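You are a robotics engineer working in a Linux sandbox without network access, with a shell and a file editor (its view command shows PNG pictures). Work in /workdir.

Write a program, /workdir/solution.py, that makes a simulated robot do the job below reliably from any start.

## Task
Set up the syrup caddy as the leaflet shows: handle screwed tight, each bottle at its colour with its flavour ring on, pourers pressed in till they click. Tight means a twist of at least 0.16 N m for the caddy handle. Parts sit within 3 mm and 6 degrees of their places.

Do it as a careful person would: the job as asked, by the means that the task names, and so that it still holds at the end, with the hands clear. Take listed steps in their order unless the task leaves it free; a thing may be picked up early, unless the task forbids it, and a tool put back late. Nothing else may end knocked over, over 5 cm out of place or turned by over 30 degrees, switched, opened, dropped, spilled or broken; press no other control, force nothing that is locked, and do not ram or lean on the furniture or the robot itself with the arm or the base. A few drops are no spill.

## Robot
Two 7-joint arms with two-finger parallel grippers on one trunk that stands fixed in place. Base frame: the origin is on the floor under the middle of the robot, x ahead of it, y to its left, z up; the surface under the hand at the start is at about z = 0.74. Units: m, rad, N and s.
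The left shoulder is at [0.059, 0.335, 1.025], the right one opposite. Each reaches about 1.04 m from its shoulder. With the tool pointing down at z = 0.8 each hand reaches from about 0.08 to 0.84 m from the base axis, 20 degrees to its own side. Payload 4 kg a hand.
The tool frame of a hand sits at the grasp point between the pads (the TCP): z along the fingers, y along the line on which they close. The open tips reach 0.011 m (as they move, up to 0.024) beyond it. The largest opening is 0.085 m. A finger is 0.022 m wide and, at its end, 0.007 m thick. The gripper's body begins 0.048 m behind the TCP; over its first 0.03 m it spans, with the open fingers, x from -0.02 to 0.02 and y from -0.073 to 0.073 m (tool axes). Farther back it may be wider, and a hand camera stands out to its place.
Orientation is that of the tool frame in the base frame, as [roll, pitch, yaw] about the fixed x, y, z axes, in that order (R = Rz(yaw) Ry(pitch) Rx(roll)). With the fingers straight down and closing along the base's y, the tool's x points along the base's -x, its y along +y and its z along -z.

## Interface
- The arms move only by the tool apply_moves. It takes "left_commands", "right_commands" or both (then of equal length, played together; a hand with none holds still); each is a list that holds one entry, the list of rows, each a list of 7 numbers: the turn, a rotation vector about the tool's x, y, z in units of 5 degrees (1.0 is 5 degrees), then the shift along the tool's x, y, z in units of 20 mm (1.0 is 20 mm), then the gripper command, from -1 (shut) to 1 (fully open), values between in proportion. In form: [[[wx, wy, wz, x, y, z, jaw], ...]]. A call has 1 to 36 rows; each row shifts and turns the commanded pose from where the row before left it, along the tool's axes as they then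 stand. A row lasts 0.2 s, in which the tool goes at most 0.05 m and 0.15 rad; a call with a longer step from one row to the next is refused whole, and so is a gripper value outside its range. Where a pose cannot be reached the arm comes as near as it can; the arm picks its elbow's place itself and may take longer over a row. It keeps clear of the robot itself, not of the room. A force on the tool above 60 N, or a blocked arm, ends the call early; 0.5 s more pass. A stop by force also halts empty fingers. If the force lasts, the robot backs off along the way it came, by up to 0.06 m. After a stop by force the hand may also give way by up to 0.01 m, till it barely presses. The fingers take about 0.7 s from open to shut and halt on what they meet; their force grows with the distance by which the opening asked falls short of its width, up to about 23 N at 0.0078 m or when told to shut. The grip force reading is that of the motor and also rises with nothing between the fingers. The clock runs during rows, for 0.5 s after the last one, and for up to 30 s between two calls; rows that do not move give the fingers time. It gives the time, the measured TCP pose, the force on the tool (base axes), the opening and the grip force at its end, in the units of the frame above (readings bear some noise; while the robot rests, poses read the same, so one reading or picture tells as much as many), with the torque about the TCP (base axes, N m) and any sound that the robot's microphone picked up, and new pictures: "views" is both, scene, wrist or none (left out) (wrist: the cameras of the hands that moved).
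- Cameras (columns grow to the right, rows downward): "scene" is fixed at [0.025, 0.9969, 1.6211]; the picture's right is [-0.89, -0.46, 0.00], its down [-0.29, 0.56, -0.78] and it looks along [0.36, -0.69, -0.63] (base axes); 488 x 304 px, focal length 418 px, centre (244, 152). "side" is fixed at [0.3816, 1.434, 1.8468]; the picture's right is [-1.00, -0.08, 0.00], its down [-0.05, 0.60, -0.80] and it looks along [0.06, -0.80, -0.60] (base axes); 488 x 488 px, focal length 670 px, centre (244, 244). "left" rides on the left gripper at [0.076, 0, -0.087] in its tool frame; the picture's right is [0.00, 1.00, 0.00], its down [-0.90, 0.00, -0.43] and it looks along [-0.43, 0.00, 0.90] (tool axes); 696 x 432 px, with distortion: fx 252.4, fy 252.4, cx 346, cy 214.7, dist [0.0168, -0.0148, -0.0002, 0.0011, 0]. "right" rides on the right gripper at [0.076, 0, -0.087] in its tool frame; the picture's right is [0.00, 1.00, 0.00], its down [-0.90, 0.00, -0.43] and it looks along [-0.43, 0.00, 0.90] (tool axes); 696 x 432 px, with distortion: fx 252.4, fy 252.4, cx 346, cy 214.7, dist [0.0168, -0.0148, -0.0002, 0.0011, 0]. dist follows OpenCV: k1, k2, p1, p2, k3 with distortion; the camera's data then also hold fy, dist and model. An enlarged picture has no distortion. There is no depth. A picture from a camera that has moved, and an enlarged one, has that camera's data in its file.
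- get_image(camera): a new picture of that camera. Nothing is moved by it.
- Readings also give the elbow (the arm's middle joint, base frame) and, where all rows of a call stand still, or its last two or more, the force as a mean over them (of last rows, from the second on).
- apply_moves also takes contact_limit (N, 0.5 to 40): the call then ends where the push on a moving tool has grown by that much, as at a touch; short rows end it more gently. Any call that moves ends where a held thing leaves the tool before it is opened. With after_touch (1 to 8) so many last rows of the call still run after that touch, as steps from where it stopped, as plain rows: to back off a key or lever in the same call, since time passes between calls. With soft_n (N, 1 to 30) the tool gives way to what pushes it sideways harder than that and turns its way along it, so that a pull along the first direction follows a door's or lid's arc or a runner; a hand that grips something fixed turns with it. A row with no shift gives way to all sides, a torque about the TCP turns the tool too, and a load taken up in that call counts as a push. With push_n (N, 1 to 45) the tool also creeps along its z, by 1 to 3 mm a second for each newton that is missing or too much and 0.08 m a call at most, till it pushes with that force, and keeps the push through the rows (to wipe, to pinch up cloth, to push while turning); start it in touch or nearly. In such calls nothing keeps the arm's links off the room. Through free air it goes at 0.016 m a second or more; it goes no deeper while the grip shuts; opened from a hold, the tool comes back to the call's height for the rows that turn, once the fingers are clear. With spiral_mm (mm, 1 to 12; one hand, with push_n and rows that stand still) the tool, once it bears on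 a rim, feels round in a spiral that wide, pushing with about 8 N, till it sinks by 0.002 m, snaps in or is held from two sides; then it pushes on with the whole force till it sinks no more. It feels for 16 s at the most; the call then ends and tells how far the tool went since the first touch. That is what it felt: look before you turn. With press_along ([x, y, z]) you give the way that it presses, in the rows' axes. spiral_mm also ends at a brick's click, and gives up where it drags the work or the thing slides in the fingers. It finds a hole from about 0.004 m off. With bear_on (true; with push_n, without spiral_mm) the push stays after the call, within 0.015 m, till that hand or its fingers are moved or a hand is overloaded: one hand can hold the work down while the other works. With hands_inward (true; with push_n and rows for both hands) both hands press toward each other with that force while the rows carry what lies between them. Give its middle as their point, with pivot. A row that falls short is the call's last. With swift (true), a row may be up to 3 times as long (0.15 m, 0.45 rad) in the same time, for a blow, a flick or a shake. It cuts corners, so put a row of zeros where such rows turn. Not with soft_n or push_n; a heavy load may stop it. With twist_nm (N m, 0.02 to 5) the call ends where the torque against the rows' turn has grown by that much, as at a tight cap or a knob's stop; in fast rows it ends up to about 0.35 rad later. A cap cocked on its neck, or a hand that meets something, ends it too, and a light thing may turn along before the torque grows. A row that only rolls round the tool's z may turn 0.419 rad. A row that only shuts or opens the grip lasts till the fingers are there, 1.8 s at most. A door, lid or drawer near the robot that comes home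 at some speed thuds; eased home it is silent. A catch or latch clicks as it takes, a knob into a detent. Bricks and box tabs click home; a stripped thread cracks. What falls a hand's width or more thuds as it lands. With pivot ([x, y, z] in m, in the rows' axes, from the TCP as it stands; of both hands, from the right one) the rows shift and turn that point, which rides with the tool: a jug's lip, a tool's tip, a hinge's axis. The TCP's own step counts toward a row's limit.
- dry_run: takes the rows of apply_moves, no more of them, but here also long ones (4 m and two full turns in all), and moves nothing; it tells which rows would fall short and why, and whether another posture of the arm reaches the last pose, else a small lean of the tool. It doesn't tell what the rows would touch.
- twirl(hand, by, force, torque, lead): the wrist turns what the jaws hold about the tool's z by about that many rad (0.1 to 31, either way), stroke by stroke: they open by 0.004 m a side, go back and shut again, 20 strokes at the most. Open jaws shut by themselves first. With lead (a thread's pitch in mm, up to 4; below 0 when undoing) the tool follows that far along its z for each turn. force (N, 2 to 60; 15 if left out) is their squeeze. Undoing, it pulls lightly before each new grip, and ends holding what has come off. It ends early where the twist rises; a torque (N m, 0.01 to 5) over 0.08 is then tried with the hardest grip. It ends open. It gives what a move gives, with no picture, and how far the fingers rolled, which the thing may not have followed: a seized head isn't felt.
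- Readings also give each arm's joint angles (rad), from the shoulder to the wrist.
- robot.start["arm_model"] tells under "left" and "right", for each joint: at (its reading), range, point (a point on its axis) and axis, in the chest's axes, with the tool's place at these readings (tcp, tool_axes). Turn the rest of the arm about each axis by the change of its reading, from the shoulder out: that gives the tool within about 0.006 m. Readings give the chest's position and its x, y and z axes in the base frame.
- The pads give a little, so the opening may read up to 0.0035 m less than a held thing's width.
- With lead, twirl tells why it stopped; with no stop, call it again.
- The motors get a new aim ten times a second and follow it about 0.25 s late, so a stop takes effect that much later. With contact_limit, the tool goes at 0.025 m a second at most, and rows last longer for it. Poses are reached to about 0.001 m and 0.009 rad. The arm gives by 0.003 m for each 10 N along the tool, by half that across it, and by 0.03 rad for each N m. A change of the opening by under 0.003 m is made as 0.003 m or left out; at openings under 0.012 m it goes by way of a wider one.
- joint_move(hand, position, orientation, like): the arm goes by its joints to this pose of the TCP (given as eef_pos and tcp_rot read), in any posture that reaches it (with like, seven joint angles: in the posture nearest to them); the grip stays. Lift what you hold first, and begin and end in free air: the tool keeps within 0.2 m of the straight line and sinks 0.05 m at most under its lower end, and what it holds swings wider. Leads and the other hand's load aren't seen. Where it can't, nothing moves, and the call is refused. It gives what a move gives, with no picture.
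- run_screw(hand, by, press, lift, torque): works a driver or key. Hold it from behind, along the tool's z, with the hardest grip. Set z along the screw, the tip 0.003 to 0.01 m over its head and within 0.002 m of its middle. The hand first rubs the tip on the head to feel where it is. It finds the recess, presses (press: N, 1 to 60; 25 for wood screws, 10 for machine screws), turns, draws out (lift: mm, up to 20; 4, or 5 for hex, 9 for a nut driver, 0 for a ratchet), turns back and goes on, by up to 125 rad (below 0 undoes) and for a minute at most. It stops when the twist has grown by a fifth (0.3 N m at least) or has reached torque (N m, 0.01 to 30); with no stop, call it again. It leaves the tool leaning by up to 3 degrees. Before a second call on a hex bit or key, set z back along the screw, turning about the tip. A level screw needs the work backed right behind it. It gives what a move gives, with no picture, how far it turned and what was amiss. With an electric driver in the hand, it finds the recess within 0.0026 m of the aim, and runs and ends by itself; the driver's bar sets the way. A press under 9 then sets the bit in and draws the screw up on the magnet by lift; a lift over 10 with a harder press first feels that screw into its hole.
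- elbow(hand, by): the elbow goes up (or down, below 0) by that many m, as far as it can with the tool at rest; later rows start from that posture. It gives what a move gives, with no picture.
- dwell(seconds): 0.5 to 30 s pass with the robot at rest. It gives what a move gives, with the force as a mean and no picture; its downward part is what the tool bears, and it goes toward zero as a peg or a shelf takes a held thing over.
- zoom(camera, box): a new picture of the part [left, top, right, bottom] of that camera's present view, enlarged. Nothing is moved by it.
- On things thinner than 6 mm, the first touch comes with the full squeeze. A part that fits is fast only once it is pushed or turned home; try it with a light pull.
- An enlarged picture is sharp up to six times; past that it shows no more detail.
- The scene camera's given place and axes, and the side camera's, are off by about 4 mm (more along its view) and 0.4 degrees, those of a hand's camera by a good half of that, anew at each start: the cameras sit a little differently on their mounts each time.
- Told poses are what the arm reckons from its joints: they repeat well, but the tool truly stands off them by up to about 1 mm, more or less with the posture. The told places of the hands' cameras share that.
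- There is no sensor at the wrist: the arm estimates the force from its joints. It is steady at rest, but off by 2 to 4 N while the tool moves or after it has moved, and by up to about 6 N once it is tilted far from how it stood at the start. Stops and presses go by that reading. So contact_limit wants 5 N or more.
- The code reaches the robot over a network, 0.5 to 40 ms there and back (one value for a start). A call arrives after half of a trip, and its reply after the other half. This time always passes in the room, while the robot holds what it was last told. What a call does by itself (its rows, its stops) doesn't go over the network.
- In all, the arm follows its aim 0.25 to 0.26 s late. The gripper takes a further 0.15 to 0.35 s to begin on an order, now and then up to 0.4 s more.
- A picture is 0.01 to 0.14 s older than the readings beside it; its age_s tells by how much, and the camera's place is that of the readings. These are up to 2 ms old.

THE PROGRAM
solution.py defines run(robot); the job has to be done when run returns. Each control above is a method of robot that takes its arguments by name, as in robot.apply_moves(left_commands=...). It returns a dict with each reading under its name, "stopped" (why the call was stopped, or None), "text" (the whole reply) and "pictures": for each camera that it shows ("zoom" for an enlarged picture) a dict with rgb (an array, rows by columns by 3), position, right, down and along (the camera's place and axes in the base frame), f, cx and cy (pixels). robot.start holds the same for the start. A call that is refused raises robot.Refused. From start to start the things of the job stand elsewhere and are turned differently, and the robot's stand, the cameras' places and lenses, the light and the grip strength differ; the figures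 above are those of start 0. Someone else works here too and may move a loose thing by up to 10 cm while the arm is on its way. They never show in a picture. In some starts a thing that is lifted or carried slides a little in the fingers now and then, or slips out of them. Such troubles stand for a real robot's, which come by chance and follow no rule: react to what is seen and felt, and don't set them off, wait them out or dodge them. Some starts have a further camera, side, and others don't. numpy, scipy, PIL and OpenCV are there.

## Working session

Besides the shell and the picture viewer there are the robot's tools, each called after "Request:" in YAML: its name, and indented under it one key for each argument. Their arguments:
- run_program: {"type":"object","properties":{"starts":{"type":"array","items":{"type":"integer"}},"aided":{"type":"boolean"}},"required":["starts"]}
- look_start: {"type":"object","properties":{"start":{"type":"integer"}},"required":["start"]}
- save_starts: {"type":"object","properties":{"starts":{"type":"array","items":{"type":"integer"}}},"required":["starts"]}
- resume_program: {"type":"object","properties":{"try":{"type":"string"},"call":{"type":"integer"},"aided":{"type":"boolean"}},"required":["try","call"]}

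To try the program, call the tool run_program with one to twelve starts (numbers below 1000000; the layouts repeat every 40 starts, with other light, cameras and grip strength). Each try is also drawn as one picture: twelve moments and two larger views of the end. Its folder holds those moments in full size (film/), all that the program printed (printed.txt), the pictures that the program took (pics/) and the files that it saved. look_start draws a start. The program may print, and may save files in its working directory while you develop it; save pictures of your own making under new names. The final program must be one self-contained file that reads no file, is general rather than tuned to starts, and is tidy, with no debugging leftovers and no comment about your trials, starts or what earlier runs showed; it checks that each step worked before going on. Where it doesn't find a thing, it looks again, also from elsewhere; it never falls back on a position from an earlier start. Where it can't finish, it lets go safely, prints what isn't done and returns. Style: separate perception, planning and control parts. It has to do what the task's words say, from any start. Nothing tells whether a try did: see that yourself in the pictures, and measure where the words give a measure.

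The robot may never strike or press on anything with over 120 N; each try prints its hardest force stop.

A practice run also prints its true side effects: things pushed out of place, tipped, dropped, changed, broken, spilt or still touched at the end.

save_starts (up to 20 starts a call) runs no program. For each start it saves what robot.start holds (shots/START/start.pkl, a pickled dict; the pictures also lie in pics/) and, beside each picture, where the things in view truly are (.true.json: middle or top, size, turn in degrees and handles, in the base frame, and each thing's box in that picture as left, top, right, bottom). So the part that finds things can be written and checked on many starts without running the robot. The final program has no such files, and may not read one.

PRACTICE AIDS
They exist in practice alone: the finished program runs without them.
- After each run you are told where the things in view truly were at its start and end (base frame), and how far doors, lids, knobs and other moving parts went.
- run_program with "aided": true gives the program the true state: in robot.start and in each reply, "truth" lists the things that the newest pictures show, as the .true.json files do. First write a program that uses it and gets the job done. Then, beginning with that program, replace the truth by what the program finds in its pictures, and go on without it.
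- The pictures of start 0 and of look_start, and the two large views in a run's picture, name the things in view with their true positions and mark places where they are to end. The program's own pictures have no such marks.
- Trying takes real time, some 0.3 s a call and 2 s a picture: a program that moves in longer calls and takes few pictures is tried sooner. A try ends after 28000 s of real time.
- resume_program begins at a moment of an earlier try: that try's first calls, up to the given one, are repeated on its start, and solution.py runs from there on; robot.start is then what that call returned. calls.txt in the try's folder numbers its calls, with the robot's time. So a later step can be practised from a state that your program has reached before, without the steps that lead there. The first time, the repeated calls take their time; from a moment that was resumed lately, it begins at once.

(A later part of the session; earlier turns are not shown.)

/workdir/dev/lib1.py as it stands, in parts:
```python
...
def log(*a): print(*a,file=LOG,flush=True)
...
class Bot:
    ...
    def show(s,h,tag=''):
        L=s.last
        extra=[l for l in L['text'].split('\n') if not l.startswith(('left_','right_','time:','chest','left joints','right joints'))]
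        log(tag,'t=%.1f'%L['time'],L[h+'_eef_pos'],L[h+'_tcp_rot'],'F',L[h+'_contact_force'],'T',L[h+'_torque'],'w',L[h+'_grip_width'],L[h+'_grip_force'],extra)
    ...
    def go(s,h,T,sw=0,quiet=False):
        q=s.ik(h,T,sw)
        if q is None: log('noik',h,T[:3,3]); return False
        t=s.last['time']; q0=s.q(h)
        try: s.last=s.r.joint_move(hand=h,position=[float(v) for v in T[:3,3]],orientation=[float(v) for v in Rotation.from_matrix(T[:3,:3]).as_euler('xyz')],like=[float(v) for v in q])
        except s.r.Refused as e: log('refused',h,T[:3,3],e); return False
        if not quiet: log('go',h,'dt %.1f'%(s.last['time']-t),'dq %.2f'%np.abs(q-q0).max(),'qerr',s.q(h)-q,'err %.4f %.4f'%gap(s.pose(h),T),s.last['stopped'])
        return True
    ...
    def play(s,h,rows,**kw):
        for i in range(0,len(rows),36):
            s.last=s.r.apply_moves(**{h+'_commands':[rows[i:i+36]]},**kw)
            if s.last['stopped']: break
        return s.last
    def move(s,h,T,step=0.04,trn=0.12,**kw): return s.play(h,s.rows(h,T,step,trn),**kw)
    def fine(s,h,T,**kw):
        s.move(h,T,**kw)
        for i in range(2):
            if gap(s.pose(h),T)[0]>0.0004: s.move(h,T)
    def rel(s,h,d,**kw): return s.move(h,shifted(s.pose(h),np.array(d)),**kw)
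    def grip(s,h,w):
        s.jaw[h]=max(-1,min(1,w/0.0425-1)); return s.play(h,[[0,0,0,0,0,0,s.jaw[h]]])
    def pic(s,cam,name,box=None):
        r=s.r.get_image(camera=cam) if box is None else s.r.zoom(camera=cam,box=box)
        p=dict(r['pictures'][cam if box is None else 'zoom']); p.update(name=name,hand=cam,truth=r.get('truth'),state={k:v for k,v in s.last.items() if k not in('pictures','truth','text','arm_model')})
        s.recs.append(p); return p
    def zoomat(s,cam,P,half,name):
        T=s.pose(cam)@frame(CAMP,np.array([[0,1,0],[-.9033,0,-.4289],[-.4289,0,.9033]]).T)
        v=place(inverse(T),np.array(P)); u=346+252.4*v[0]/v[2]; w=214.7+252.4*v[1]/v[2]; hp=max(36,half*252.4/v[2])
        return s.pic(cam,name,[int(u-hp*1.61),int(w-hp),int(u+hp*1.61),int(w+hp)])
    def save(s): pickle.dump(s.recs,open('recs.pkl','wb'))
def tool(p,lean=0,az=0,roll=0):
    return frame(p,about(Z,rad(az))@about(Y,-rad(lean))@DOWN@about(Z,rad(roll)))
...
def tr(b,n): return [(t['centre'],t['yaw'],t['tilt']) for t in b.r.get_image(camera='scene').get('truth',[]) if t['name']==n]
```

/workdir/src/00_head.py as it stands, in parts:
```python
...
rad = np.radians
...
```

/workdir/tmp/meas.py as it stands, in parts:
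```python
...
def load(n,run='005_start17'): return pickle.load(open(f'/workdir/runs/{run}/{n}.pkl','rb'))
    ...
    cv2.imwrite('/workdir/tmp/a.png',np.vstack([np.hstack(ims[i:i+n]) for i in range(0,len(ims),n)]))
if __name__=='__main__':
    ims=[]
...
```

```bash
cd /workdir; cut -c1-380 runs/009_start17/log.txt
```

```text
['stopped', 'text', 'time', 'left_eef_pos', 'left_tcp_rot', 'left_contact_force', 'left_mean force', 'left_torque', 'left_grip_width', 'left_grip_force', 'left_joint angles', 'left_elbow', 'right_eef_pos', 'right_tcp_rot', 'right_contact_force', 'right_mean force', 'right_torque', 'right_grip_width', 'right_grip_force', 'right_joint angles', 'right_elbow', 'chest position', 'ch
start t=149.6 [0.5369, 0.0005, 0.9164] [3.126, -0.018, -1.924] F [0.1, 0.3, -1.2] T [0.05, 0.06, -0.08] w 0.0477 0.0 []
grip t=151.2 [0.537, 0.0005, 0.9165] [3.126, -0.018, -1.924] F [0.0, 0.2, -1.2] T [0.04, 0.04, -0.09] w 0.0315 34.1 []
push t=153.4 [0.5371, 0.0003, 0.9163] [3.129, -0.018, -1.922] F [-3.8, 3.6, 15.0] T [0.16, 0.2, -0.05] w 0.0315 33.6 []
tw 0.25 t=154.5 [0.537, 0.0005, 0.9163] [3.133, -0.017, -1.962] F [0.3, 1.0, -1.2] T [-0.19, 0.08, -0.15] w 0.0315 33.9 ['stopped in row 3 (left hand): the torque grew by the amount asked; the commanded pose is now the measured one']
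dwell t=155.5 [0.537, 0.0005, 0.9163] [3.133, -0.017, -1.962] F [0.2, 1.0, -1.4] T [-0.18, 0.08, -0.15] w 0.0315 33.8 []
[([0.53, 0.0, 0.762], -90.0, 0)] [([0.537, 0.0, 0.84], -91.0, 0)]
open t=156.8 [0.5371, 0.0005, 0.9163] [3.133, -0.017, -1.953] F [0.7, 0.6, -1.7] T [-0.17, 0.07, 0.03] w 0.0456 0.1 []
grip t=158.8 [0.5371, 0.0005, 0.9185] [3.133, -0.018, -1.953] F [0.0, 0.9, -1.3] T [-0.14, 0.06, -0.08] w 0.0315 34.2 []
push t=161.0 [0.5372, 0.0003, 0.9184] [3.137, -0.017, -1.951] F [-3.4, 4.0, 14.9] T [-0.02, 0.24, -0.03] w 0.0315 33.6 []
tw 0.35 t=162.2 [0.5371, 0.0004, 0.9184] [3.14, -0.017, -2.0] F [-0.3, 2.2, -0.3] T [-0.38, 0.14, 0.06] w 0.0315 33.6 ['stopped in row 3 (left hand): the torque grew by the amount asked; the commanded pose is now the measured one']
dwell t=163.3 [0.5371, 0.0004, 0.9184] [3.14, -0.017, -2.0] F [-0.3, 2.1, -0.8] T [-0.39, 0.15, 0.05] w 0.0315 34.1 []
[([0.53, 0.0, 0.762], -90.0, 0)] [([0.537, 0.0, 0.84], -93.0, 0)]
open t=164.5 [0.5371, 0.0004, 0.9184] [3.14, -0.017, -2.0] F [0.3, 1.5, -0.8] T [-0.37, 0.19, 0.12] w 0.0456 0.3 []
grip t=166.4 [0.5368, 0.0004, 0.9207] [3.14, -0.017, -2.0] F [0.1, 1.9, -1.2] T [-0.32, 0.01, -0.01] w 0.0315 34.4 []
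push t=168.5 [0.5369, 0.0002, 0.9207] [-3.142, -0.017, -1.999] F [-3.2, 5.0, 15.0] T [-0.19, 0.24, 0.03] w 0.0315 33.7 []
tw 0.50 t=171.8 [0.537, 0.0001, 0.9192] [-3.136, -0.021, -2.166] F [-0.6, 1.9, -1.9] T [-0.33, -0.01, -0.07] w 0.0319 34.0 ['stopped in row 8 (left hand): the torque grew by the amount asked; the commanded pose is now the measured one']
dwell t=172.8 [0.537, 0.0001, 0.9192] [-3.136, -0.021, -2.166] F [-0.4, 1.7, -2.3] T [-0.3, 0.01, -0.08] w 0.0319 33.8 []
[([0.53, 0.0, 0.762], -90.0, 0)] [([0.537, 0.0, 0.84], -96.0, 0)]
open t=174.0 [0.537, 0.0001, 0.9192] [-3.136, -0.021, -2.157] F [0.0, 1.5, -2.0] T [-0.32, 0.13, 0.14] w 0.0447 0.1 []
grip t=176.4 [0.537, 0.0001, 0.9216] [-3.136, -0.021, -2.157] F [0.1, 0.5, -2.0] T [-0.11, 0.13, -0.06] w 0.0319 33.7 []
push t=178.5 [0.5371, -0.0, 0.9215] [-3.136, -0.021, -2.157] F [-3.5, 3.8, 14.5] T [0.03, 0.34, -0.03] w 0.0319 33.9 []
tw 0.80 t=184.2 [0.5366, -0.0002, 0.9179] [-3.133, -0.021, -2.521] F [-0.1, 3.1, 1.1] T [-0.43, 0.16, 0.15] w 0.0313 31.0 ['stopped in row 16 (left hand): the torque grew by the amount asked; the commanded pose is now the measured one']
dwell t=185.2 [0.5366, -0.0002, 0.9179] [-3.133, -0.021, -2.521] F [-0.3, 3.1, 0.6] T [-0.4, 0.12, 0.13] w 0.0313 32.4 []
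[([0.53, 0.0, 0.762], -90.0, 0)] [([0.537, 0.0, 0.84], -96.0, 0)]
open t=186.5 [0.5366, -0.0002, 0.918] [-3.133, -0.021, -2.521] F [-0.1, 3.1, 0.7] T [-0.46, 0.08, 0.21] w 0.0456 0.0 []
grip t=188.5 [0.5366, -0.0002, 0.9203] [-3.133, -0.021, -2.521] F [0.8, 2.8, 0.6] T [-0.32, 0.02, 0.08] w 0.0313 33.6 []
push t=190.7 [0.5367, -0.0004, 0.9202] [-3.133, -0.017, -2.519] F [-2.3, 5.7, 15.7] T [-0.14, 0.19, 0.13] w 0.0313 34.0 []
tw 1.20 t=197.8 [0.5378, 0.0001, 0.915] [-3.121, -0.002, 3.126] F [-2.6, 6.8, 14.3] T [-0.51, 0.11, 0.48] w 0.0319 33.6 []
dwell t=198.8 [0.5378, 0.0001, 0.915] [-3.121, -0.002, 3.126] F [-2.5, 6.8, 14.4] T [-0.52, 0.12, 0.46] w 0.0319 32.9 []
[([0.53, 0.0, 0.762], -90.0, 0)] [([0.537, 0.0, 0.84], -96.0, 0)]
open t=200.7 [0.5378, 0.0001, 0.915] [-3.121, -0.002, 3.126] F [-0.4, 4.2, -0.1] T [-0.79, -0.01, 0.07] w 0.0447 0.0 []
grip t=203.1 [0.5367, -0.0, 0.9079] [-3.121, -0.007, 3.11] F [-0.7, 3.2, 0.8] T [-0.46, -0.16, -0.16] w 0.0319 34.0 []
push t=205.2 [0.5368, -0.0001, 0.9078] [-3.124, -0.005, 3.112] F [-3.4, 5.7, 14.4] T [-0.29, 0.07, -0.14] w 0.0315 33.8 []
tw 2.00 t=211.2 [0.5382, -0.0009, 0.9032] [-3.131, 0.012, 2.469] F [0.3, 3.6, 14.8] T [0.07, 0.03, 0.49] w 0.0315 34.1 []
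dwell t=212.2 [0.5382, -0.0009, 0.9032] [-3.131, 0.013, 2.468] F [0.5, 3.6, 14.8] T [0.06, 0.02, 0.44] w 0.0315 34.1 []
[([0.53, 0.0, 0.762], -90.0, 0)] [([0.537, 0.0, 0.84], -96.0, 0)]
open t=213.9 [0.5382, -0.001, 0.9032] [-3.131, 0.012, 2.469] F [0.1, 1.8, 0.9] T [-0.24, 0.02, 0.08] w 0.0451 0.0 []
grip t=216.2 [0.537, -0.0001, 0.8956] [-3.121, 0.005, 2.454] F [-0.1, 1.4, 0.3] T [-0.18, -0.14, -0.04] w 0.0315 34.0 []
```

```bash
cd /workdir; cat src/00_head.py src/30_arm.py dev/lib1.py > solution.py; cat >> solution.py <<'E'
def allt(b):
    out={}
    for c in('scene','left','right'):
        for t in b.r.get_image(camera=c).get('truth',[]): out[(t['name'],tuple(t['centre']))]=t
    return out.values()
def run(robot):
    b=Bot(robot); h='left'
    b.last=robot.dwell(seconds=0.5)
    (C,cyaw,_),=tr(b,'syrup caddy'); (H,_,_),=tr(b,'caddy handle'); log(C,cyaw,H)
    a=rad(cyaw+90); cup=lambda y:np.array([H[0]-np.sin(a)*y,H[1]+np.cos(a)*y,0])
    b.jaw[h]=1; b.rel(h,[0,0,0.05]); b.pic(h,'fingers',[190,230,510,428]); b.pic('right','fingers',[190,230,510,428])
    for name,P,y,az in (('lemon',[0.609,0.365],-0.04,90),('mint',[0.515,0.392],0.04,-90)):
        b.go(h,tool([*P,0.97],0,az)); b.zoomat(h,[*P,0.82],0.08,name+'_hover')
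        b.grip(h,0.05)
        b.fine(h,tool([*P,0.868],0,az)); b.zoomat(h,[*P,0.83],0.06,name+'_at')
        b.grip(h,0); b.show(h,'grip')
        b.rel(h,[0,0,0.03],step=0.01); b.last=robot.dwell(seconds=0.5); b.show(h,'lifted'); b.zoomat(h,[*P,0.86],0.06,name+'_held')
        b.rel(h,[0,0,0.16])
        Q=cup(y); out=np.array([0,np.sign(y)*0.01,0])
        b.go(h,tool(Q+out+[0,0,1.05],0,az))
        b.fine(h,tool(Q+out+[0,0,0.925],0,az),contact_limit=10); b.show(h,'above'); b.zoomat(h,Q+[0,0,0.81],0.06,name+'_above'); b.pic(h,name+'_abovefull')
        err=np.array([0.002,0,0]) if name=='mint' else np.zeros(3)
        b.fine(h,tool(Q+err+[0,0,0.906],0,az)); b.show(h,'low')
        b.move(h,tool(Q+err+[0,0,0.87],0,az),contact_limit=6); b.show(h,'in'); log(tr(b,name+' syrup bottle'))
        b.grip(h,0.045); b.rel(h,[0,0,0.06]); b.zoomat(h,Q+[0,0,0.86],0.04,name+'_after'); log(tr(b,name+' syrup bottle'))
        b.rel(h,[0,0,0.08])
    b.go(h,tool([0.35,0.4,1.05],0,-30))
    h='right'
    for name,P,y,az in (('lemon',[0.526,-0.178],-0.04,90),('mint',[0.538,-0.34],0.04,-90)):
        (Q,_,_),=tr(b,name+' syrup bottle'); Q=np.array([*Q[:2],0])
        b.go(h,tool([*P,0.95],0,az)); b.fine(h,tool([*P,0.86],0,az)); b.zoomat(h,[*P,0.76],0.04,name+'ring_hover')
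        b.grip(h,0.058)
        b.fine(h,tool([*P,0.7765],0,az)); b.zoomat(h,[*P,0.76],0.04,name+'ring_at')
        b.grip(h,0); b.show(h,'grip')
        b.rel(h,[0,0,0.03],step=0.01); b.show(h,'lifted'); b.zoomat(h,[*P,0.79],0.04,name+'ring_held')
        b.rel(h,[0,0,0.17])
        b.go(h,tool(Q+[0,np.sign(y)*0.01,0.98],0,az))
        b.fine(h,tool(Q+[0,np.sign(y)*0.005,0.93],0,az)); b.zoomat(h,Q+[0,0,0.885],0.04,name+'ring_above'); b.pic(h,name+'ring_abovefull')
        err=np.array([0.0015,0,0]) if name=='mint' else np.zeros(3)
        b.fine(h,tool(Q+err+[0,0,0.905],0,az)); b.show(h,'low')
        b.move(h,tool(Q+err+[0,0,0.865],0,az),contact_limit=6); b.show(h,'on'); log(tr(b,name+' flavour ring'))
        b.grip(h,0.055); b.rel(h,[0,0,0.06]); b.zoomat(h,Q+[0,0,0.86],0.04,name+'ring_after'); log(tr(b,name+' flavour ring'),tr(b,name+' syrup bottle'))
        b.rel(h,[0,0,0.06])
    for name,P,y,az in (('lemon',[0.654,-0.131],-0.04,90),('mint',[0.608,-0.419],0.04,-90)):
        (Q,_,_),=tr(b,name+' syrup bottle'); Q=np.array([*Q[:2],0])
        b.go(h,tool([*P,0.95],0,az)); b.fine(h,tool([*P,0.87],0,az)); b.zoomat(h,[*P,0.78],0.05,name+'p_hover')
        b.grip(h,0.05)
        b.fine(h,tool([*P,0.778],0,az)); b.zoomat(h,[*P,0.78],0.045,name+'p_at')
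        b.grip(h,0); b.show(h,'grip')
        b.rel(h,[0,0,0.03],step=0.01); b.show(h,'lifted'); b.zoomat(h,[*P,0.81],0.045,name+'p_held')
        b.rel(h,[0,0,0.17])
        b.go(h,tool(Q+[0,np.sign(y)*0.01,0.98],0,az))
        b.fine(h,tool(Q+[0,np.sign(y)*0.005,0.935],0,az)); b.zoomat(h,Q+[0,0,0.90],0.05,name+'p_above'); b.pic(h,name+'p_abovefull')
        err=np.array([0.0015,0,0]) if name=='mint' else np.zeros(3)
        b.fine(h,tool(Q+err+[0,0,0.917],0,az)); b.show(h,'low')
        b.move(h,tool(Q+err+[0,0,0.89],0,az),contact_limit=5); b.show(h,'touch'); log(tr(b,'pourer'))
        for f in (6,10,14,18,24,30):
            b.play(h,[[0,0,0,0,0,0,-1]]*6,push_n=f); b.show(h,'push %d'%f)
        b.zoomat(h,Q+[0,0,0.88],0.04,name+'p_pressed'); log(tr(b,'pourer'))
        b.play(h,[[0,0,0.5,0,0,0,-1]]*6); b.show(h,'twist'); log(tr(b,'pourer'),tr(b,name+' syrup bottle'))
        b.grip(h,0.05); b.rel(h,[0,0,0.08]); b.zoomat(h,Q+[0,0,0.89],0.05,name+'p_after'); log(tr(b,'pourer'),tr(b,name+' syrup bottle'))
        b.rel(h,[0,0,0.02])
    b.save()
E
```

```text
(no output)
```

Request:
resume_program:
  try: "007_start17"
  call: 35
  aided: true

```text
start 17: the program crashed; ended at 278 s after 82 calls; force stops 0; side effects: syrup lemon ring is still touched; picture: runs/010_start17/film.png
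truly, at the start (base frame, m): grape syrup bottle middle [0.619, 0.252, 0.809], turned -57.0 degrees; grape flavour ring middle [0.48, -0.236, 0.758], turned -86.0 degrees; mint syrup bottle middle [0.515, 0.392, 0.809], turned -86.0 degrees; mint flavour ring middle [0.538, -0.34, 0.758], turned -86.0 degrees; lemon syrup bottle middle [0.609, 0.365, 0.809], turned -95.0 degrees; lemon flavour ring middle [0.526, -0.178, 0.758], turned -86.0 degrees; cherry syrup bottle middle [0.482, 0.235, 0.809], turned 91.0 degrees; cherry flavour ring middle [0.484, -0.29, 0.758], turned -86.0 degrees; caddy handle middle [0.545, 0.305, 0.831], turned -95.0 degrees; pourer middle [0.654, -0.131, 0.776], turned 7.0 degrees; pourer middle [0.669, -0.234, 0.776], turned 140.0 degrees; pourer middle [0.732, -0.323, 0.776], turned 72.0 degrees; pourer middle [0.608, -0.419, 0.776], turned -59.0 degrees; bottle board middle [0.545, 0.305, 0.752], turned -95.0 degrees; syrup caddy middle [0.53, 0.0, 0.762], turned -90.0 degrees; pourer board middle [0.554, -0.258, 0.754], turned -86.0 degrees
truly, at the end (base frame, m): grape syrup bottle middle [0.619, 0.252, 0.809], turned -57.0 degrees; grape flavour ring middle [0.48, -0.236, 0.758], turned -86.0 degrees; mint syrup bottle middle [0.538, 0.041, 0.818], turned -86.0 degrees; mint flavour ring middle [0.538, -0.34, 0.758], turned -86.0 degrees; lemon syrup bottle middle [0.609, 0.365, 0.809], turned -103.0 degrees; lemon flavour ring middle [0.574, 0.147, 0.929], turned -86.0 degrees; cherry syrup bottle middle [0.482, 0.235, 0.809], turned 91.0 degrees; cherry flavour ring middle [0.484, -0.29, 0.758], turned -86.0 degrees; caddy handle middle [0.537, 0.001, 0.84], turned -94.0 degrees; pourer middle [0.654, -0.131, 0.776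], turned 7.0 degrees; pourer middle [0.669, -0.234, 0.776], turned 140.0 degrees; pourer middle [0.732, -0.323, 0.776], turned 72.0 degrees; pourer middle [0.608, -0.419, 0.776], turned -59.0 degrees; syrup caddy middle [0.53, 0.001, 0.762], turned -92.0 degrees; bottle board middle [0.545, 0.305, 0.752], turned -95.0 degrees; syrup caddy leaflet middle [0.851, 0.036, 0.873], turned -89.0 degrees
Traceback (most recent call last):
  File "solution.py", line 248, in run
    b.fine(h,tool(Q+[0,np.sign(y)*0.005,0.93],0,az)); b.zoomat(h,Q+[0,0,0.885],0.04,name+'ring_above'); b.pic(h,name+'ring_abovefull')
                                                      ~~~~~~~~^^^^^^^^^^^^^^^^^^^^^^^^^^^^^^^^^^^^^^^^
  File "solution.py", line 203, in zoomat
    return s.pic(cam,name,[int(u-hp*1.61),int(w-hp),int(u+hp*1.61),int(w+hp)])
           ~~~~~^^^^^^^^^^^^^^^^^^^^^^^^^^^^^^^^^^^^^^^^^^^^^^^^^^^^^^^^^^^^^^
  File "solution.py", line 197, in pic
    r=s.r.get_image(camera=cam) if box is None else s.r.zoom(camera=cam,box=box)
                                                    ~~~~~~~~^^^^^^^^^^^^^^^^^^^^
Refused: 445 is not a number from 0 to 432
```

```bash
cd /workdir; cut -c1-330 runs/010_start17/log.txt | sed 's/qerr.*\] err/err/; s/the commanded pose is now the measured one//'
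```

```text
[0.53, 0.001, 0.762] -92.0 [0.537, 0.001, 0.84]
go left dt 2.1 dq 0.49 err 0.0007 0.0062 None
grip t=184.9 [0.6094, 0.3651, 0.8681] [-3.14, -0.002, -1.571] F [-1.4, 3.3, 0.2] T [-0.64, -0.28, -0.03] w 0.0248 33.8 []
lifted t=187.4 [0.609, 0.3644, 0.8984] [3.138, -0.005, -1.571] F [-0.6, 3.1, -2.6] T [-0.56, -0.04, -0.08] w 0.0 27.2 []
go left dt 1.7 dq 0.76 err 0.2881 0.0043 stopped (left hand): the arm was blocked; 
above t=206.0 [0.5347, -0.0492, 0.9243] [3.142, -0.002, -1.569] F [0.0, 2.2, 0.4] T [-0.31, 0.04, -0.04] w 0.0 27.6 ['stops so far: 1']
low t=208.5 [0.536, -0.0395, 0.9066] [-3.141, -0.004, -1.569] F [-2.1, 1.0, -2.2] T [-0.17, -0.31, -0.01] w 0.0 27.1 ['stops so far: 1']
in t=210.5 [0.5349, -0.0386, 0.8697] [-3.141, -0.002, -1.569] F [0.0, 1.0, 0.0] T [-0.11, -0.02, 0.13] w 0.0 26.9 ['stops so far: 1']
[([0.609, 0.365, 0.809], -103.0, 0)]
[([0.609, 0.365, 0.809], -103.0, 0)]
go left dt 6.2 dq 1.88 err 0.0003 0.0006 None
grip t=225.4 [0.5146, 0.3919, 0.8675] [-3.14, 0.0, 1.571] F [0.0, 1.0, -2.0] T [-0.18, -0.13, 0.04] w 0.0248 33.5 ['stops so far: 1']
lifted t=227.7 [0.515, 0.3923, 0.8979] [-3.14, 0.0, 1.571] F [-1.1, 0.6, -4.1] T [-0.16, -0.06, -0.05] w 0.0248 33.7 ['stops so far: 1']
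go left dt 2.9 dq 0.74 err 0.0004 0.0020 None
above t=239.2 [0.538, 0.0515, 0.9246] [3.134, -0.003, 1.563] F [-0.5, 2.8, -1.2] T [-0.65, -0.09, 0.07] w 0.0248 34.5 ['stops so far: 1']
low t=241.5 [0.5408, 0.0414, 0.9057] [-3.14, 0.0, 1.573] F [-0.8, 2.9, -1.1] T [-0.47, -0.18, 0.06] w 0.0248 33.8 ['stops so far: 1']
in t=242.8 [0.5399, 0.0417, 0.8987] [-3.14, 0.0, 1.573] F [0.3, 2.4, -0.8] T [-0.5, 0.01, -0.09] w 0.0248 33.8 ['stops so far: 1', "stopped in row 1 (left hand): the force on the tool changed by as much as was asked; the commanded pose now lies on the row's line, as far along as the tool got"]
[([0.54, 0.041, 0.84], -86.0, 0)]
[([0.538, 0.041, 0.818], -86.0, 0)]
go left dt 3.8 dq 1.23 err 0.0005 0.0026 None
go right dt 11.6 dq 2.56 err 0.0002 0.0081 None
grip t=269.8 [0.5256, -0.1781, 0.776] [-3.14, -0.002, -1.569] F [0.7, -1.1, -0.5] T [0.23, 0.0, -0.02] w 0.0412 33.6 ['stops so far: 1']
lifted t=271.1 [0.5253, -0.1781, 0.8067] [-3.14, -0.002, -1.569] F [-0.3, 0.4, -0.4] T [-0.07, -0.18, 0.02] w 0.0412 33.3 ['stops so far: 1']
noik right [0.609 0.355 0.98 ]
```

View /workdir/runs/010_start17/film.png

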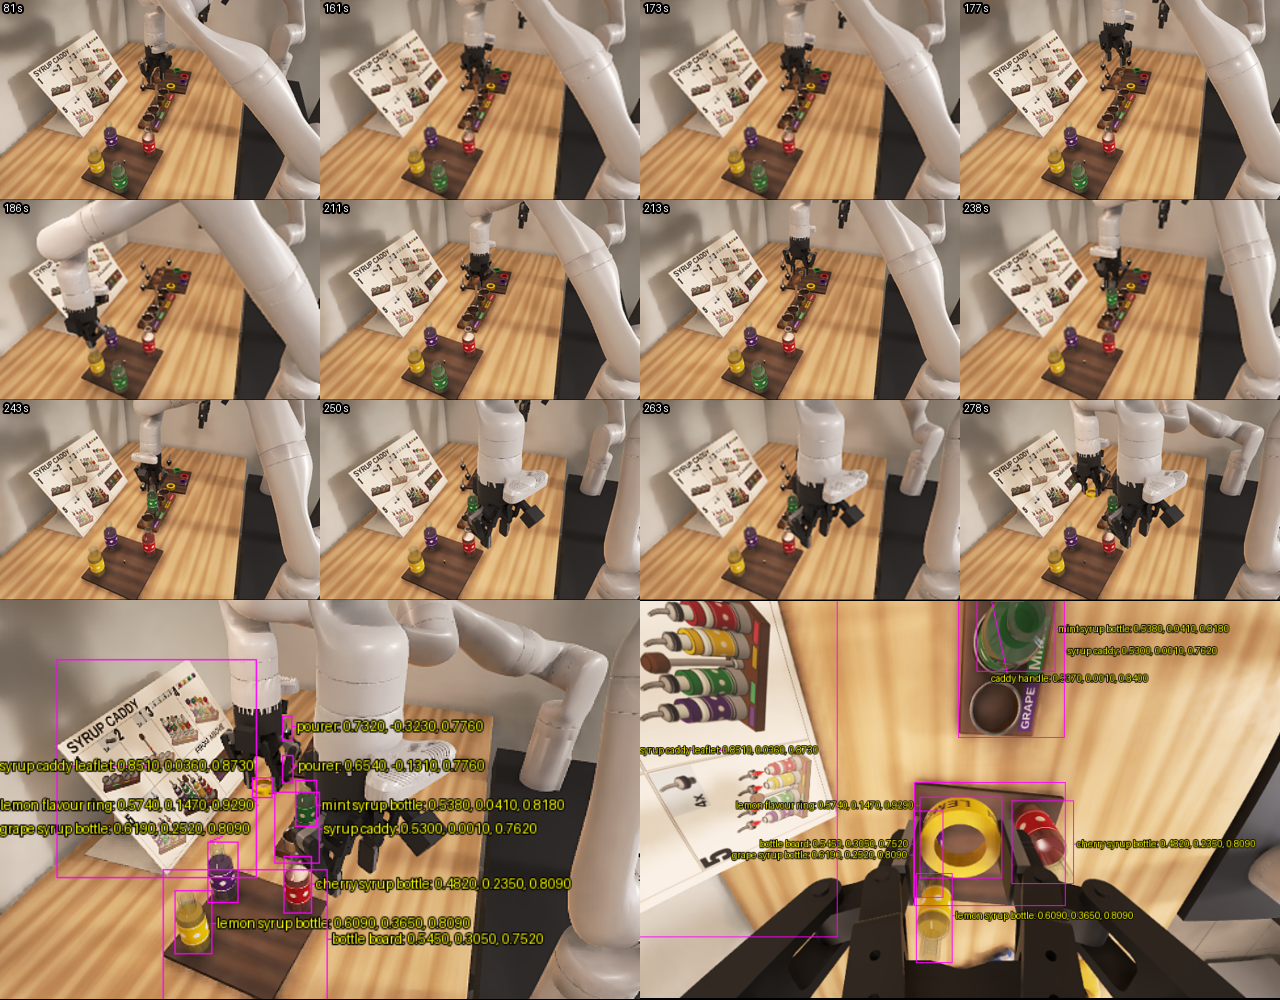

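```bash
cd /workdir; ls runs/010_start17/pics | head -80; cat runs/010_start17/calls.txt | tail -50 | head -24
```

```text
045_left.json
045_left.png
047_scene.json
047_scene.png
048_scene.json
048_scene.png
050_zoom.json
050_zoom.png
051_zoom.json
051_zoom.png
053_zoom.json
053_zoom.png
058_zoom.json
058_zoom.png
063_zoom.json
063_zoom.png
070_zoom.json
070_zoom.png
071_left.json
071_left.png
076_scene.json
076_scene.png
079_zoom.json
079_zoom.png
080_scene.json
080_scene.png
083_zoom.json
083_zoom.png
088_zoom.json
088_zoom.png
093_zoom.json
093_zoom.png
100_zoom.json
100_zoom.png
101_left.json
101_left.png
106_scene.json
106_scene.png
109_zoom.json
109_zoom.png
110_scene.json
110_scene.png
113_scene.json
113_scene.png
119_zoom.json
119_zoom.png
124_zoom.json
124_zoom.png
127_zoom.json
127_zoom.png
67 213.0 s zoom
68 213.1 s get_image
69 214.2 s apply_moves
70 220.4 s joint_move
71 220.4 s zoom
72 221.6 s apply_moves
73 222.7 s apply_moves
74 223.4 s apply_moves
75 224.2 s apply_moves
76 224.2 s zoom
77 225.4 s apply_moves
78 226.7 s apply_moves
79 227.7 s dwell
80 227.8 s zoom
81 229.3 s apply_moves
82 232.2 s joint_move
83 237.8 s apply_moves
84 238.5 s apply_moves
85 239.2 s apply_moves
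86 239.3 s zoom
87 239.3 s get_image
88 240.1 s apply_moves
89 240.8 s apply_moves
90 241.5 s apply_moves
```

```bash
cd /workdir; cat > tmp/mont.py <<'E'
import sys,cv2,numpy as np
def mont(ims,out,cols=3,w=520,labels=None):
    t=[]
    for i,im in enumerate(ims):
        im=cv2.resize(im,(w,int(w*432/696)),interpolation=cv2.INTER_AREA) if im.shape[1]!=w or im.shape[0]!=int(w*432/696) else im.copy()
        if labels: cv2.putText(im,str(labels[i]),(4,14),0,0.45,(0,0,0),3); cv2.putText(im,str(labels[i]),(4,14),0,0.45,(255,255,255),1)
        t.append(im)
    while len(t)%cols: t.append(t[0]*0)
    cv2.imwrite(out,np.vstack([np.hstack(t[i:i+cols]) for i in range(0,len(t),cols)]))
if __name__=='__main__':
    fs=sys.argv[3:]
    mont([cv2.imread(f) for f in fs],sys.argv[1],int(sys.argv[2]),labels=[f.split('/')[-1] for f in fs])
E
cd runs/010_start17/pics; python3 /workdir/tmp/mont.py /workdir/tmp/m.png 3 050_zoom.png 058_zoom.png 063_zoom.png 088_zoom.png 093_zoom.png 100_zoom.png 109_zoom.png 119_zoom.png 127_zoom.png
```

```text
(no output)
```

View /workdir/tmp/m.png

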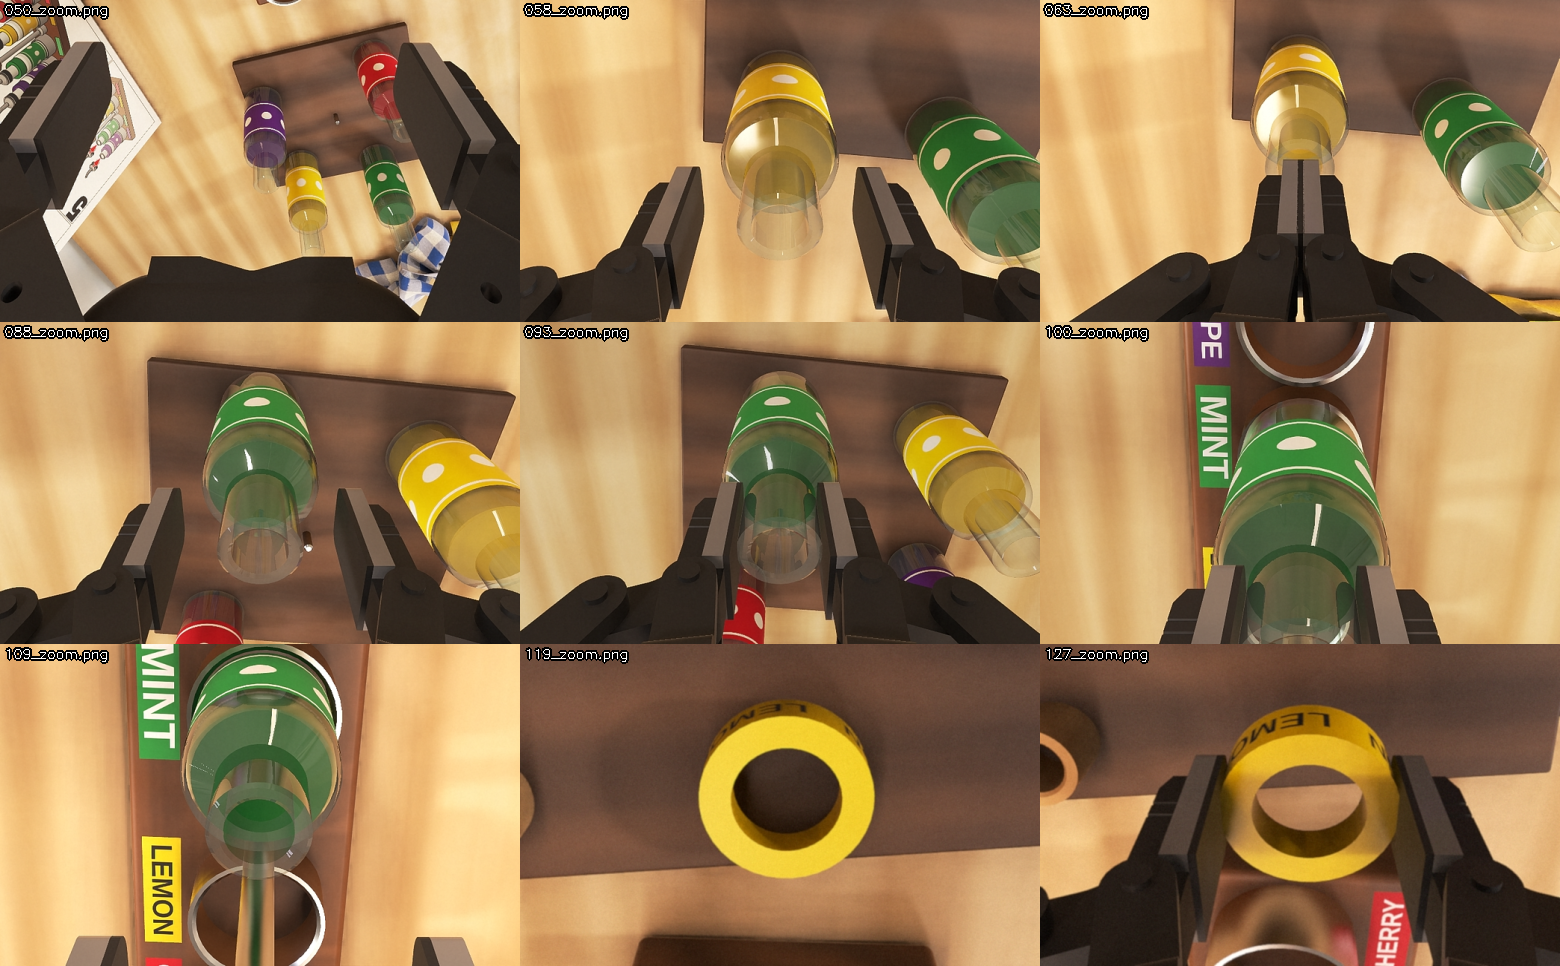

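```bash
cd /workdir; grep -n joint_move runs/010_start17/calls.txt; python3 - <<'E'
s=open('dev/lib1.py').read()
s=s.replace("return s.pic(cam,name,[int(u-hp*1.61),int(w-hp),int(u+hp*1.61),int(w+hp)])","hp=min(hp,215); u=np.clip(u,hp*1.61,696-hp*1.61); w=np.clip(w,hp,432-hp)\n        return s.pic(cam,name,[int(u-hp*1.61),int(w-hp),int(u+hp*1.61),int(w+hp)])")
open('dev/lib1.py','w').write(s)
E
cat src/00_head.py src/30_arm.py dev/lib1.py > solution.py; cat >> solution.py <<'E'
def run(robot):
    b=Bot(robot)
    b.last=robot.dwell(seconds=0.5)
    h='right'; b.pic('right','fingers',[190,230,510,428])
    for name,P,y,az in (('mint',[0.538,-0.34],0.04,-90),):
        Q=np.array([0.538,0.041,0])
        b.go(h,tool([*P,0.95],0,az)); b.fine(h,tool([*P,0.86],0,az)); b.zoomat(h,[*P,0.76],0.04,name+'ring_hover')
        b.grip(h,0.058)
        b.fine(h,tool([*P,0.7765],0,az)); b.zoomat(h,[*P,0.76],0.04,name+'ring_at')
        b.grip(h,0); b.show(h,'grip')
        b.rel(h,[0,0,0.03],step=0.01); b.show(h,'lifted'); b.zoomat(h,[*P,0.79],0.04,name+'ring_held')
        b.rel(h,[0,0,0.17])
        b.go(h,tool(Q+[0,np.sign(y)*0.01,0.98],0,az))
        b.fine(h,tool(Q+[0,np.sign(y)*0.005,0.93],0,az)); b.zoomat(h,Q+[0,0,0.885],0.04,name+'ring_above'); b.pic(h,name+'ring_abovefull')
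        err=np.array([0.0015,0,0]) if name=='mint' else np.zeros(3)
        b.fine(h,tool(Q+err+[0,0,0.905],0,az)); b.show(h,'low')
        b.move(h,tool(Q+err+[0,0,0.865],0,az),contact_limit=6); b.show(h,'on'); log(tr(b,name+' flavour ring'))
        b.play(h,[[0,0,0,0,0,0,-1]]*5,push_n=6,spiral_mm=3); b.show(h,'spiral')
        b.grip(h,0.055); b.rel(h,[0,0,0.06]); b.zoomat(h,Q+[0,0,0.86],0.04,name+'ring_after'); log(tr(b,name+' flavour ring'),tr(b,name+' syrup bottle'))
        b.rel(h,[0,0,0.06])
    for name,P,y,az in (('mint',[0.608,-0.419],0.04,-90),):
        b.go(h,tool([*P,0.95],0,az)); b.fine(h,tool([*P,0.87],0,az)); b.zoomat(h,[*P,0.78],0.05,name+'p_hover')
        b.grip(h,0.05)
        b.fine(h,tool([*P,0.778],0,az)); b.zoomat(h,[*P,0.78],0.045,name+'p_at')
        b.grip(h,0); b.show(h,'grip')
        b.rel(h,[0,0,0.03],step=0.01); b.show(h,'lifted'); b.zoomat(h,[*P,0.81],0.045,name+'p_held')
        b.rel(h,[0,0,0.17])
        b.go(h,tool(Q+[0,np.sign(y)*0.01,0.98],0,az))
        b.fine(h,tool(Q+[0,np.sign(y)*0.005,0.935],0,az)); b.zoomat(h,Q+[0,0,0.90],0.05,name+'p_above'); b.pic(h,name+'p_abovefull')
        err=np.array([0.001,0,0]) if name=='mint' else np.zeros(3)
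        b.fine(h,tool(Q+err+[0,0,0.917],0,az)); b.show(h,'low')
        b.move(h,tool(Q+err+[0,0,0.89],0,az),contact_limit=5); b.show(h,'touch'); log(tr(b,'pourer'))
        for f in (6,10,14,18,24,30):
            b.play(h,[[0,0,0,0,0,0,-1]]*6,push_n=f); b.show(h,'push %d'%f)
        b.zoomat(h,Q+[0,0,0.88],0.04,name+'p_pressed'); log(tr(b,'pourer'))
        b.play(h,[[0,0,0.5,0,0,0,-1]]*6); b.show(h,'twist'); log(tr(b,'pourer'),tr(b,name+' syrup bottle'))
        b.rel(h,[0,0,0.008],step=0.004); b.show(h,'pull'); log(tr(b,'pourer'),tr(b,name+' syrup bottle')); b.rel(h,[0,0,-0.008],step=0.004)
        b.grip(h,0.05); b.rel(h,[0,0,0.08]); b.zoomat(h,Q+[0,0,0.89],0.05,name+'p_after'); log(tr(b,'pourer'),tr(b,name+' syrup bottle'))
        b.rel(h,[0,0,0.02])
    b.save()
E
```

```text
42:42 179.7 s joint_move
54:54 190.7 s joint_move
70:70 220.4 s joint_move
82:82 232.2 s joint_move
98:98 249.9 s joint_move
100:100 261.5 s joint_move
```

Request:
resume_program:
  try: "010_start17"
  call: 98
  aided: true

```text
start 17: the program ran to its end; ended at 335 s after 75 calls; force stops 0; side effects: none; picture: runs/011_start17/film.png
truly, at the start (base frame, m): grape syrup bottle middle [0.619, 0.252, 0.809], turned -57.0 degrees; grape flavour ring middle [0.48, -0.236, 0.758], turned -86.0 degrees; mint syrup bottle middle [0.515, 0.392, 0.809], turned -86.0 degrees; mint flavour ring middle [0.538, -0.34, 0.758], turned -86.0 degrees; lemon syrup bottle middle [0.609, 0.365, 0.809], turned -95.0 degrees; lemon flavour ring middle [0.526, -0.178, 0.758], turned -86.0 degrees; cherry syrup bottle middle [0.482, 0.235, 0.809], turned 91.0 degrees; cherry flavour ring middle [0.484, -0.29, 0.758], turned -86.0 degrees; caddy handle middle [0.545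, 0.305, 0.831], turned -95.0 degrees; pourer middle [0.654, -0.131, 0.776], turned 7.0 degrees; pourer middle [0.669, -0.234, 0.776], turned 140.0 degrees; pourer middle [0.732, -0.323, 0.776], turned 72.0 degrees; pourer middle [0.608, -0.419, 0.776], turned -59.0 degrees; bottle board middle [0.545, 0.305, 0.752], turned -95.0 degrees; syrup caddy middle [0.53, 0.0, 0.762], turned -90.0 degrees; pourer board middle [0.554, -0.258, 0.754], turned -86.0 degrees
truly, at the end (base frame, m): grape syrup bottle middle [0.619, 0.252, 0.809], turned -57.0 degrees; grape flavour ring middle [0.48, -0.236, 0.758], turned -86.0 degrees; mint syrup bottle middle [0.538, 0.041, 0.818], turned -83.0 degrees; mint flavour ring middle [0.538, 0.041, 0.85], turned -83.0 degrees; lemon syrup bottle middle [0.525, -0.06, 0.842], turned -103.0 degrees; lemon flavour ring middle [0.526, -0.178, 0.758], turned -86.0 degrees; cherry syrup bottle middle [0.482, 0.235, 0.809], turned 91.0 degrees; cherry flavour ring middle [0.484, -0.29, 0.758], turned -86.0 degrees; caddy handle middle [0.537, 0.001, 0.84], turned -94.0 degrees; pourer middle [0.654, -0.131, 0.776], turned 7.0 degrees; pourer middle [0.669, -0.234, 0.776], turned 140.0 degrees; pourer middle [0.538, 0.041, 0.895], turned -68.0 degrees; syrup caddy middle [0.53, 0.001, 0.762], turned -92.0 degrees; syrup caddy leaflet middle [0.851, 0.036, 0.873], turned -89.0 degrees; bottle board middle [0.545, 0.305, 0.752], turned -95.0 degrees; pourer board middle [0.554, -0.258, 0.754], turned -86.0 degrees
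```

```bash
cd /workdir; cut -c1-360 runs/011_start17/log.txt | sed "s/qerr.*\] err/err/; s/the commanded pose is now the measured one//; s/'stops so far: 1'//"
```

```text
go right dt 4.3 dq 1.21 err 0.0002 0.0038 None
grip t=262.0 [0.538, -0.3402, 0.7769] [-3.14, 0.0, 1.574] F [1.0, -1.2, 0.6] T [0.17, 0.0, 0.01] w 0.0412 33.8 ['hardest press of base, trunk or arm so far: 60 N', ]
lifted t=263.3 [0.5384, -0.3396, 0.807] [-3.14, 0.0, 1.574] F [0.3, -2.1, -2.0] T [0.44, -0.2, 0.07] w 0.0412 34.0 ['hardest press of base, trunk or arm so far: 60 N', ]
go right dt 2.8 dq 0.76 err 0.0002 0.0040 None
low t=272.6 [0.5387, 0.041, 0.9044] [3.137, 0.0, 1.571] F [-0.1, -1.6, 2.2] T [0.31, -0.29, 0.06] w 0.0412 33.6 ['hardest press of base, trunk or arm so far: 60 N', ]
on t=275.0 [0.539, 0.0411, 0.8692] [-3.138, 0.004, 1.571] F [-0.7, -0.1, 1.5] T [-0.05, -0.12, 0.01] w 0.0403 32.6 ['hardest press of base, trunk or arm so far: 60 N', , "stopped in row 1 (right hand): the force on the tool changed by as much as was asked; the commanded pose now lies on the row's line, as far along as the tool got"]
[([0.539, 0.041, 0.851], -80.0, 0)]
spiral t=292.2 [0.5393, 0.0425, 0.8688] [3.14, 0.005, 1.569] F [-1.9, -5.0, 9.1] T [0.21, -0.19, -0.06] w 0.0403 32.1 ['the right tool went since the first touch: [0.0004, 0.0014, -0.0003]', 'hardest press of base, trunk or arm so far: 60 N', ]
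[([0.539, 0.041, 0.85], -81.0, 1)] [([0.539, 0.041, 0.818], -80.0, 0)]
go right dt 3.2 dq 0.87 err 0.0004 0.0041 None
grip t=306.1 [0.608, -0.4188, 0.7783] [-3.14, 0.0, 1.573] F [0.3, -0.2, 1.5] T [0.0, -0.09, 0.01] w 0.0248 33.8 ['hardest press of base, trunk or arm so far: 60 N', ]
lifted t=307.4 [0.6073, -0.4186, 0.8081] [-3.14, 0.0, 1.573] F [0.2, -1.1, -1.0] T [0.18, -0.2, -0.02] w 0.0248 33.9 ['hardest press of base, trunk or arm so far: 60 N', ]
go right dt 3.1 dq 0.90 err 0.0003 0.0027 None
low t=315.3 [0.5391, 0.0412, 0.9171] [-3.141, 0.0, 1.572] F [1.1, -1.7, 0.9] T [0.23, 0.02, 0.08] w 0.0292 33.9 ['hardest press of base, trunk or arm so far: 60 N', ]
touch t=317.0 [0.5392, 0.0411, 0.8982] [-3.14, 0.002, 1.572] F [-0.7, -1.5, 2.4] T [0.14, -0.15, 0.1] w 0.0292 33.4 ['hardest press of base, trunk or arm so far: 60 N', , "stopped in row 1 (right hand): the force on the tool changed by as much as was asked; the commanded pose now lies on the row's line, as far along as the tool got"]
[([0.654, -0.131, 0.776], 7.0, 0), ([0.669, -0.234, 0.776], 140.0, 0), ([0.732, -0.323, 0.776], 72.0, 0), ([0.539, 0.041, 0.896], -56.0, 0)]
push 6 t=318.8 [0.5393, 0.0412, 0.8981] [-3.141, 0.0, 1.572] F [-1.3, -2.0, 4.9] T [0.13, -0.15, 0.11] w 0.0292 34.0 ['hardest press of base, trunk or arm so far: 60 N', ]
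push 10 t=320.5 [0.5392, 0.0411, 0.898] [3.14, -0.002, 1.572] F [-1.4, -2.8, 9.4] T [0.13, -0.16, 0.08] w 0.0292 33.5 ['hardest press of base, trunk or arm so far: 60 N', ]
push 14 t=322.3 [0.5393, 0.0413, 0.8979] [3.138, -0.002, 1.572] F [-2.2, -3.3, 14.3] T [0.09, -0.12, 0.07] w 0.0292 33.8 ['hardest press of base, trunk or arm so far: 60 N', ]
push 18 t=324.0 [0.5392, 0.0412, 0.8967] [3.14, -0.002, 1.572] F [-2.5, -4.2, 18.0] T [0.03, 0.1, -0.01] w 0.0292 34.1 ['heard: snap', 'hardest press of base, trunk or arm so far: 60 N', ]
push 24 t=325.8 [0.5393, 0.0413, 0.8966] [3.138, -0.002, 1.571] F [-3.8, -4.4, 23.3] T [-0.12, 0.1, -0.04] w 0.0292 33.5 ['hardest press of base, trunk or arm so far: 60 N', ]
push 30 t=327.5 [0.5394, 0.0417, 0.8965] [3.135, -0.005, 1.571] F [-4.9, -5.8, 29.7] T [-0.1, 0.12, -0.07] w 0.0292 33.8 ['hardest press of base, trunk or arm so far: 60 N', ]
[([0.654, -0.131, 0.776], 7.0, 0), ([0.669, -0.234, 0.776], 140.0, 0), ([0.732, -0.323, 0.776], 72.0, 0), ([0.54, 0.042, 0.895], -57.0, 0)]
twist t=329.3 [0.54, 0.0423, 0.8957] [3.135, -0.011, 1.32] F [-4.7, -5.9, 26.0] T [0.17, 0.23, 0.15] w 0.0296 34.4 ['hardest press of base, trunk or arm so far: 60 N', ]
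[([0.654, -0.131, 0.776], 7.0, 0), ([0.669, -0.234, 0.776], 140.0, 0), ([0.732, -0.323, 0.776], 72.0, 0), ([0.54, 0.043, 0.895], -68.0, 1)] [([0.539, 0.042, 0.818], -83.0, 1)]
pull t=330.6 [0.5401, 0.0422, 0.8958] [3.136, -0.011, 1.313] F [-1.1, -3.5, 15.9] T [0.26, -0.04, 0.13] w 0.0296 33.9 ['hardest press of base, trunk or arm so far: 60 N', ]
[([0.654, -0.131, 0.776], 7.0, 0), ([0.669, -0.234, 0.776], 140.0, 0), ([0.732, -0.323, 0.776], 72.0, 0), ([0.54, 0.043, 0.895], -68.0, 1)] [([0.539, 0.042, 0.818], -83.0, 1)]
[([0.654, -0.131, 0.776], 7.0, 0), ([0.669, -0.234, 0.776], 140.0, 0), ([0.732, -0.323, 0.776], 72.0, 0), ([0.538, 0.041, 0.895], -68.0, 0)] [([0.538, 0.041, 0.818], -83.0, 0)]
```

```bash
cd /workdir; cat > tmp/recm.py <<'E'
import sys,pickle,cv2
sys.path.insert(0,'/workdir/tmp')
from mont import mont
R=pickle.load(open(sys.argv[1],'rb')); idx=eval(sys.argv[2]) if len(sys.argv)>2 else range(len(R))
print([(i,r['name']) for i,r in enumerate(R)])
mont([cv2.cvtColor(R[i]['rgb'],cv2.COLOR_RGB2BGR) for i in idx if i<len(R)],'/workdir/tmp/m.png',int(sys.argv[3]) if len(sys.argv)>3 else 3,int(sys.argv[4]) if len(sys.argv)>4 else 520,labels=['%d %s'%(i,R[i]['name']) for i in idx if i<len(R)])
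E
python3 tmp/recm.py runs/011_start17/recs.pkl "[3,4,6,7,8,9,10,12,13]"
```

```text
[(0, 'fingers'), (1, 'mintring_hover'), (2, 'mintring_at'), (3, 'mintring_held'), (4, 'mintring_above'), (5, 'mintring_abovefull'), (6, 'mintring_after'), (7, 'mintp_hover'), (8, 'mintp_at'), (9, 'mintp_held'), (10, 'mintp_above'), (11, 'mintp_abovefull'), (12, 'mintp_pressed'), (13, 'mintp_after')]
```

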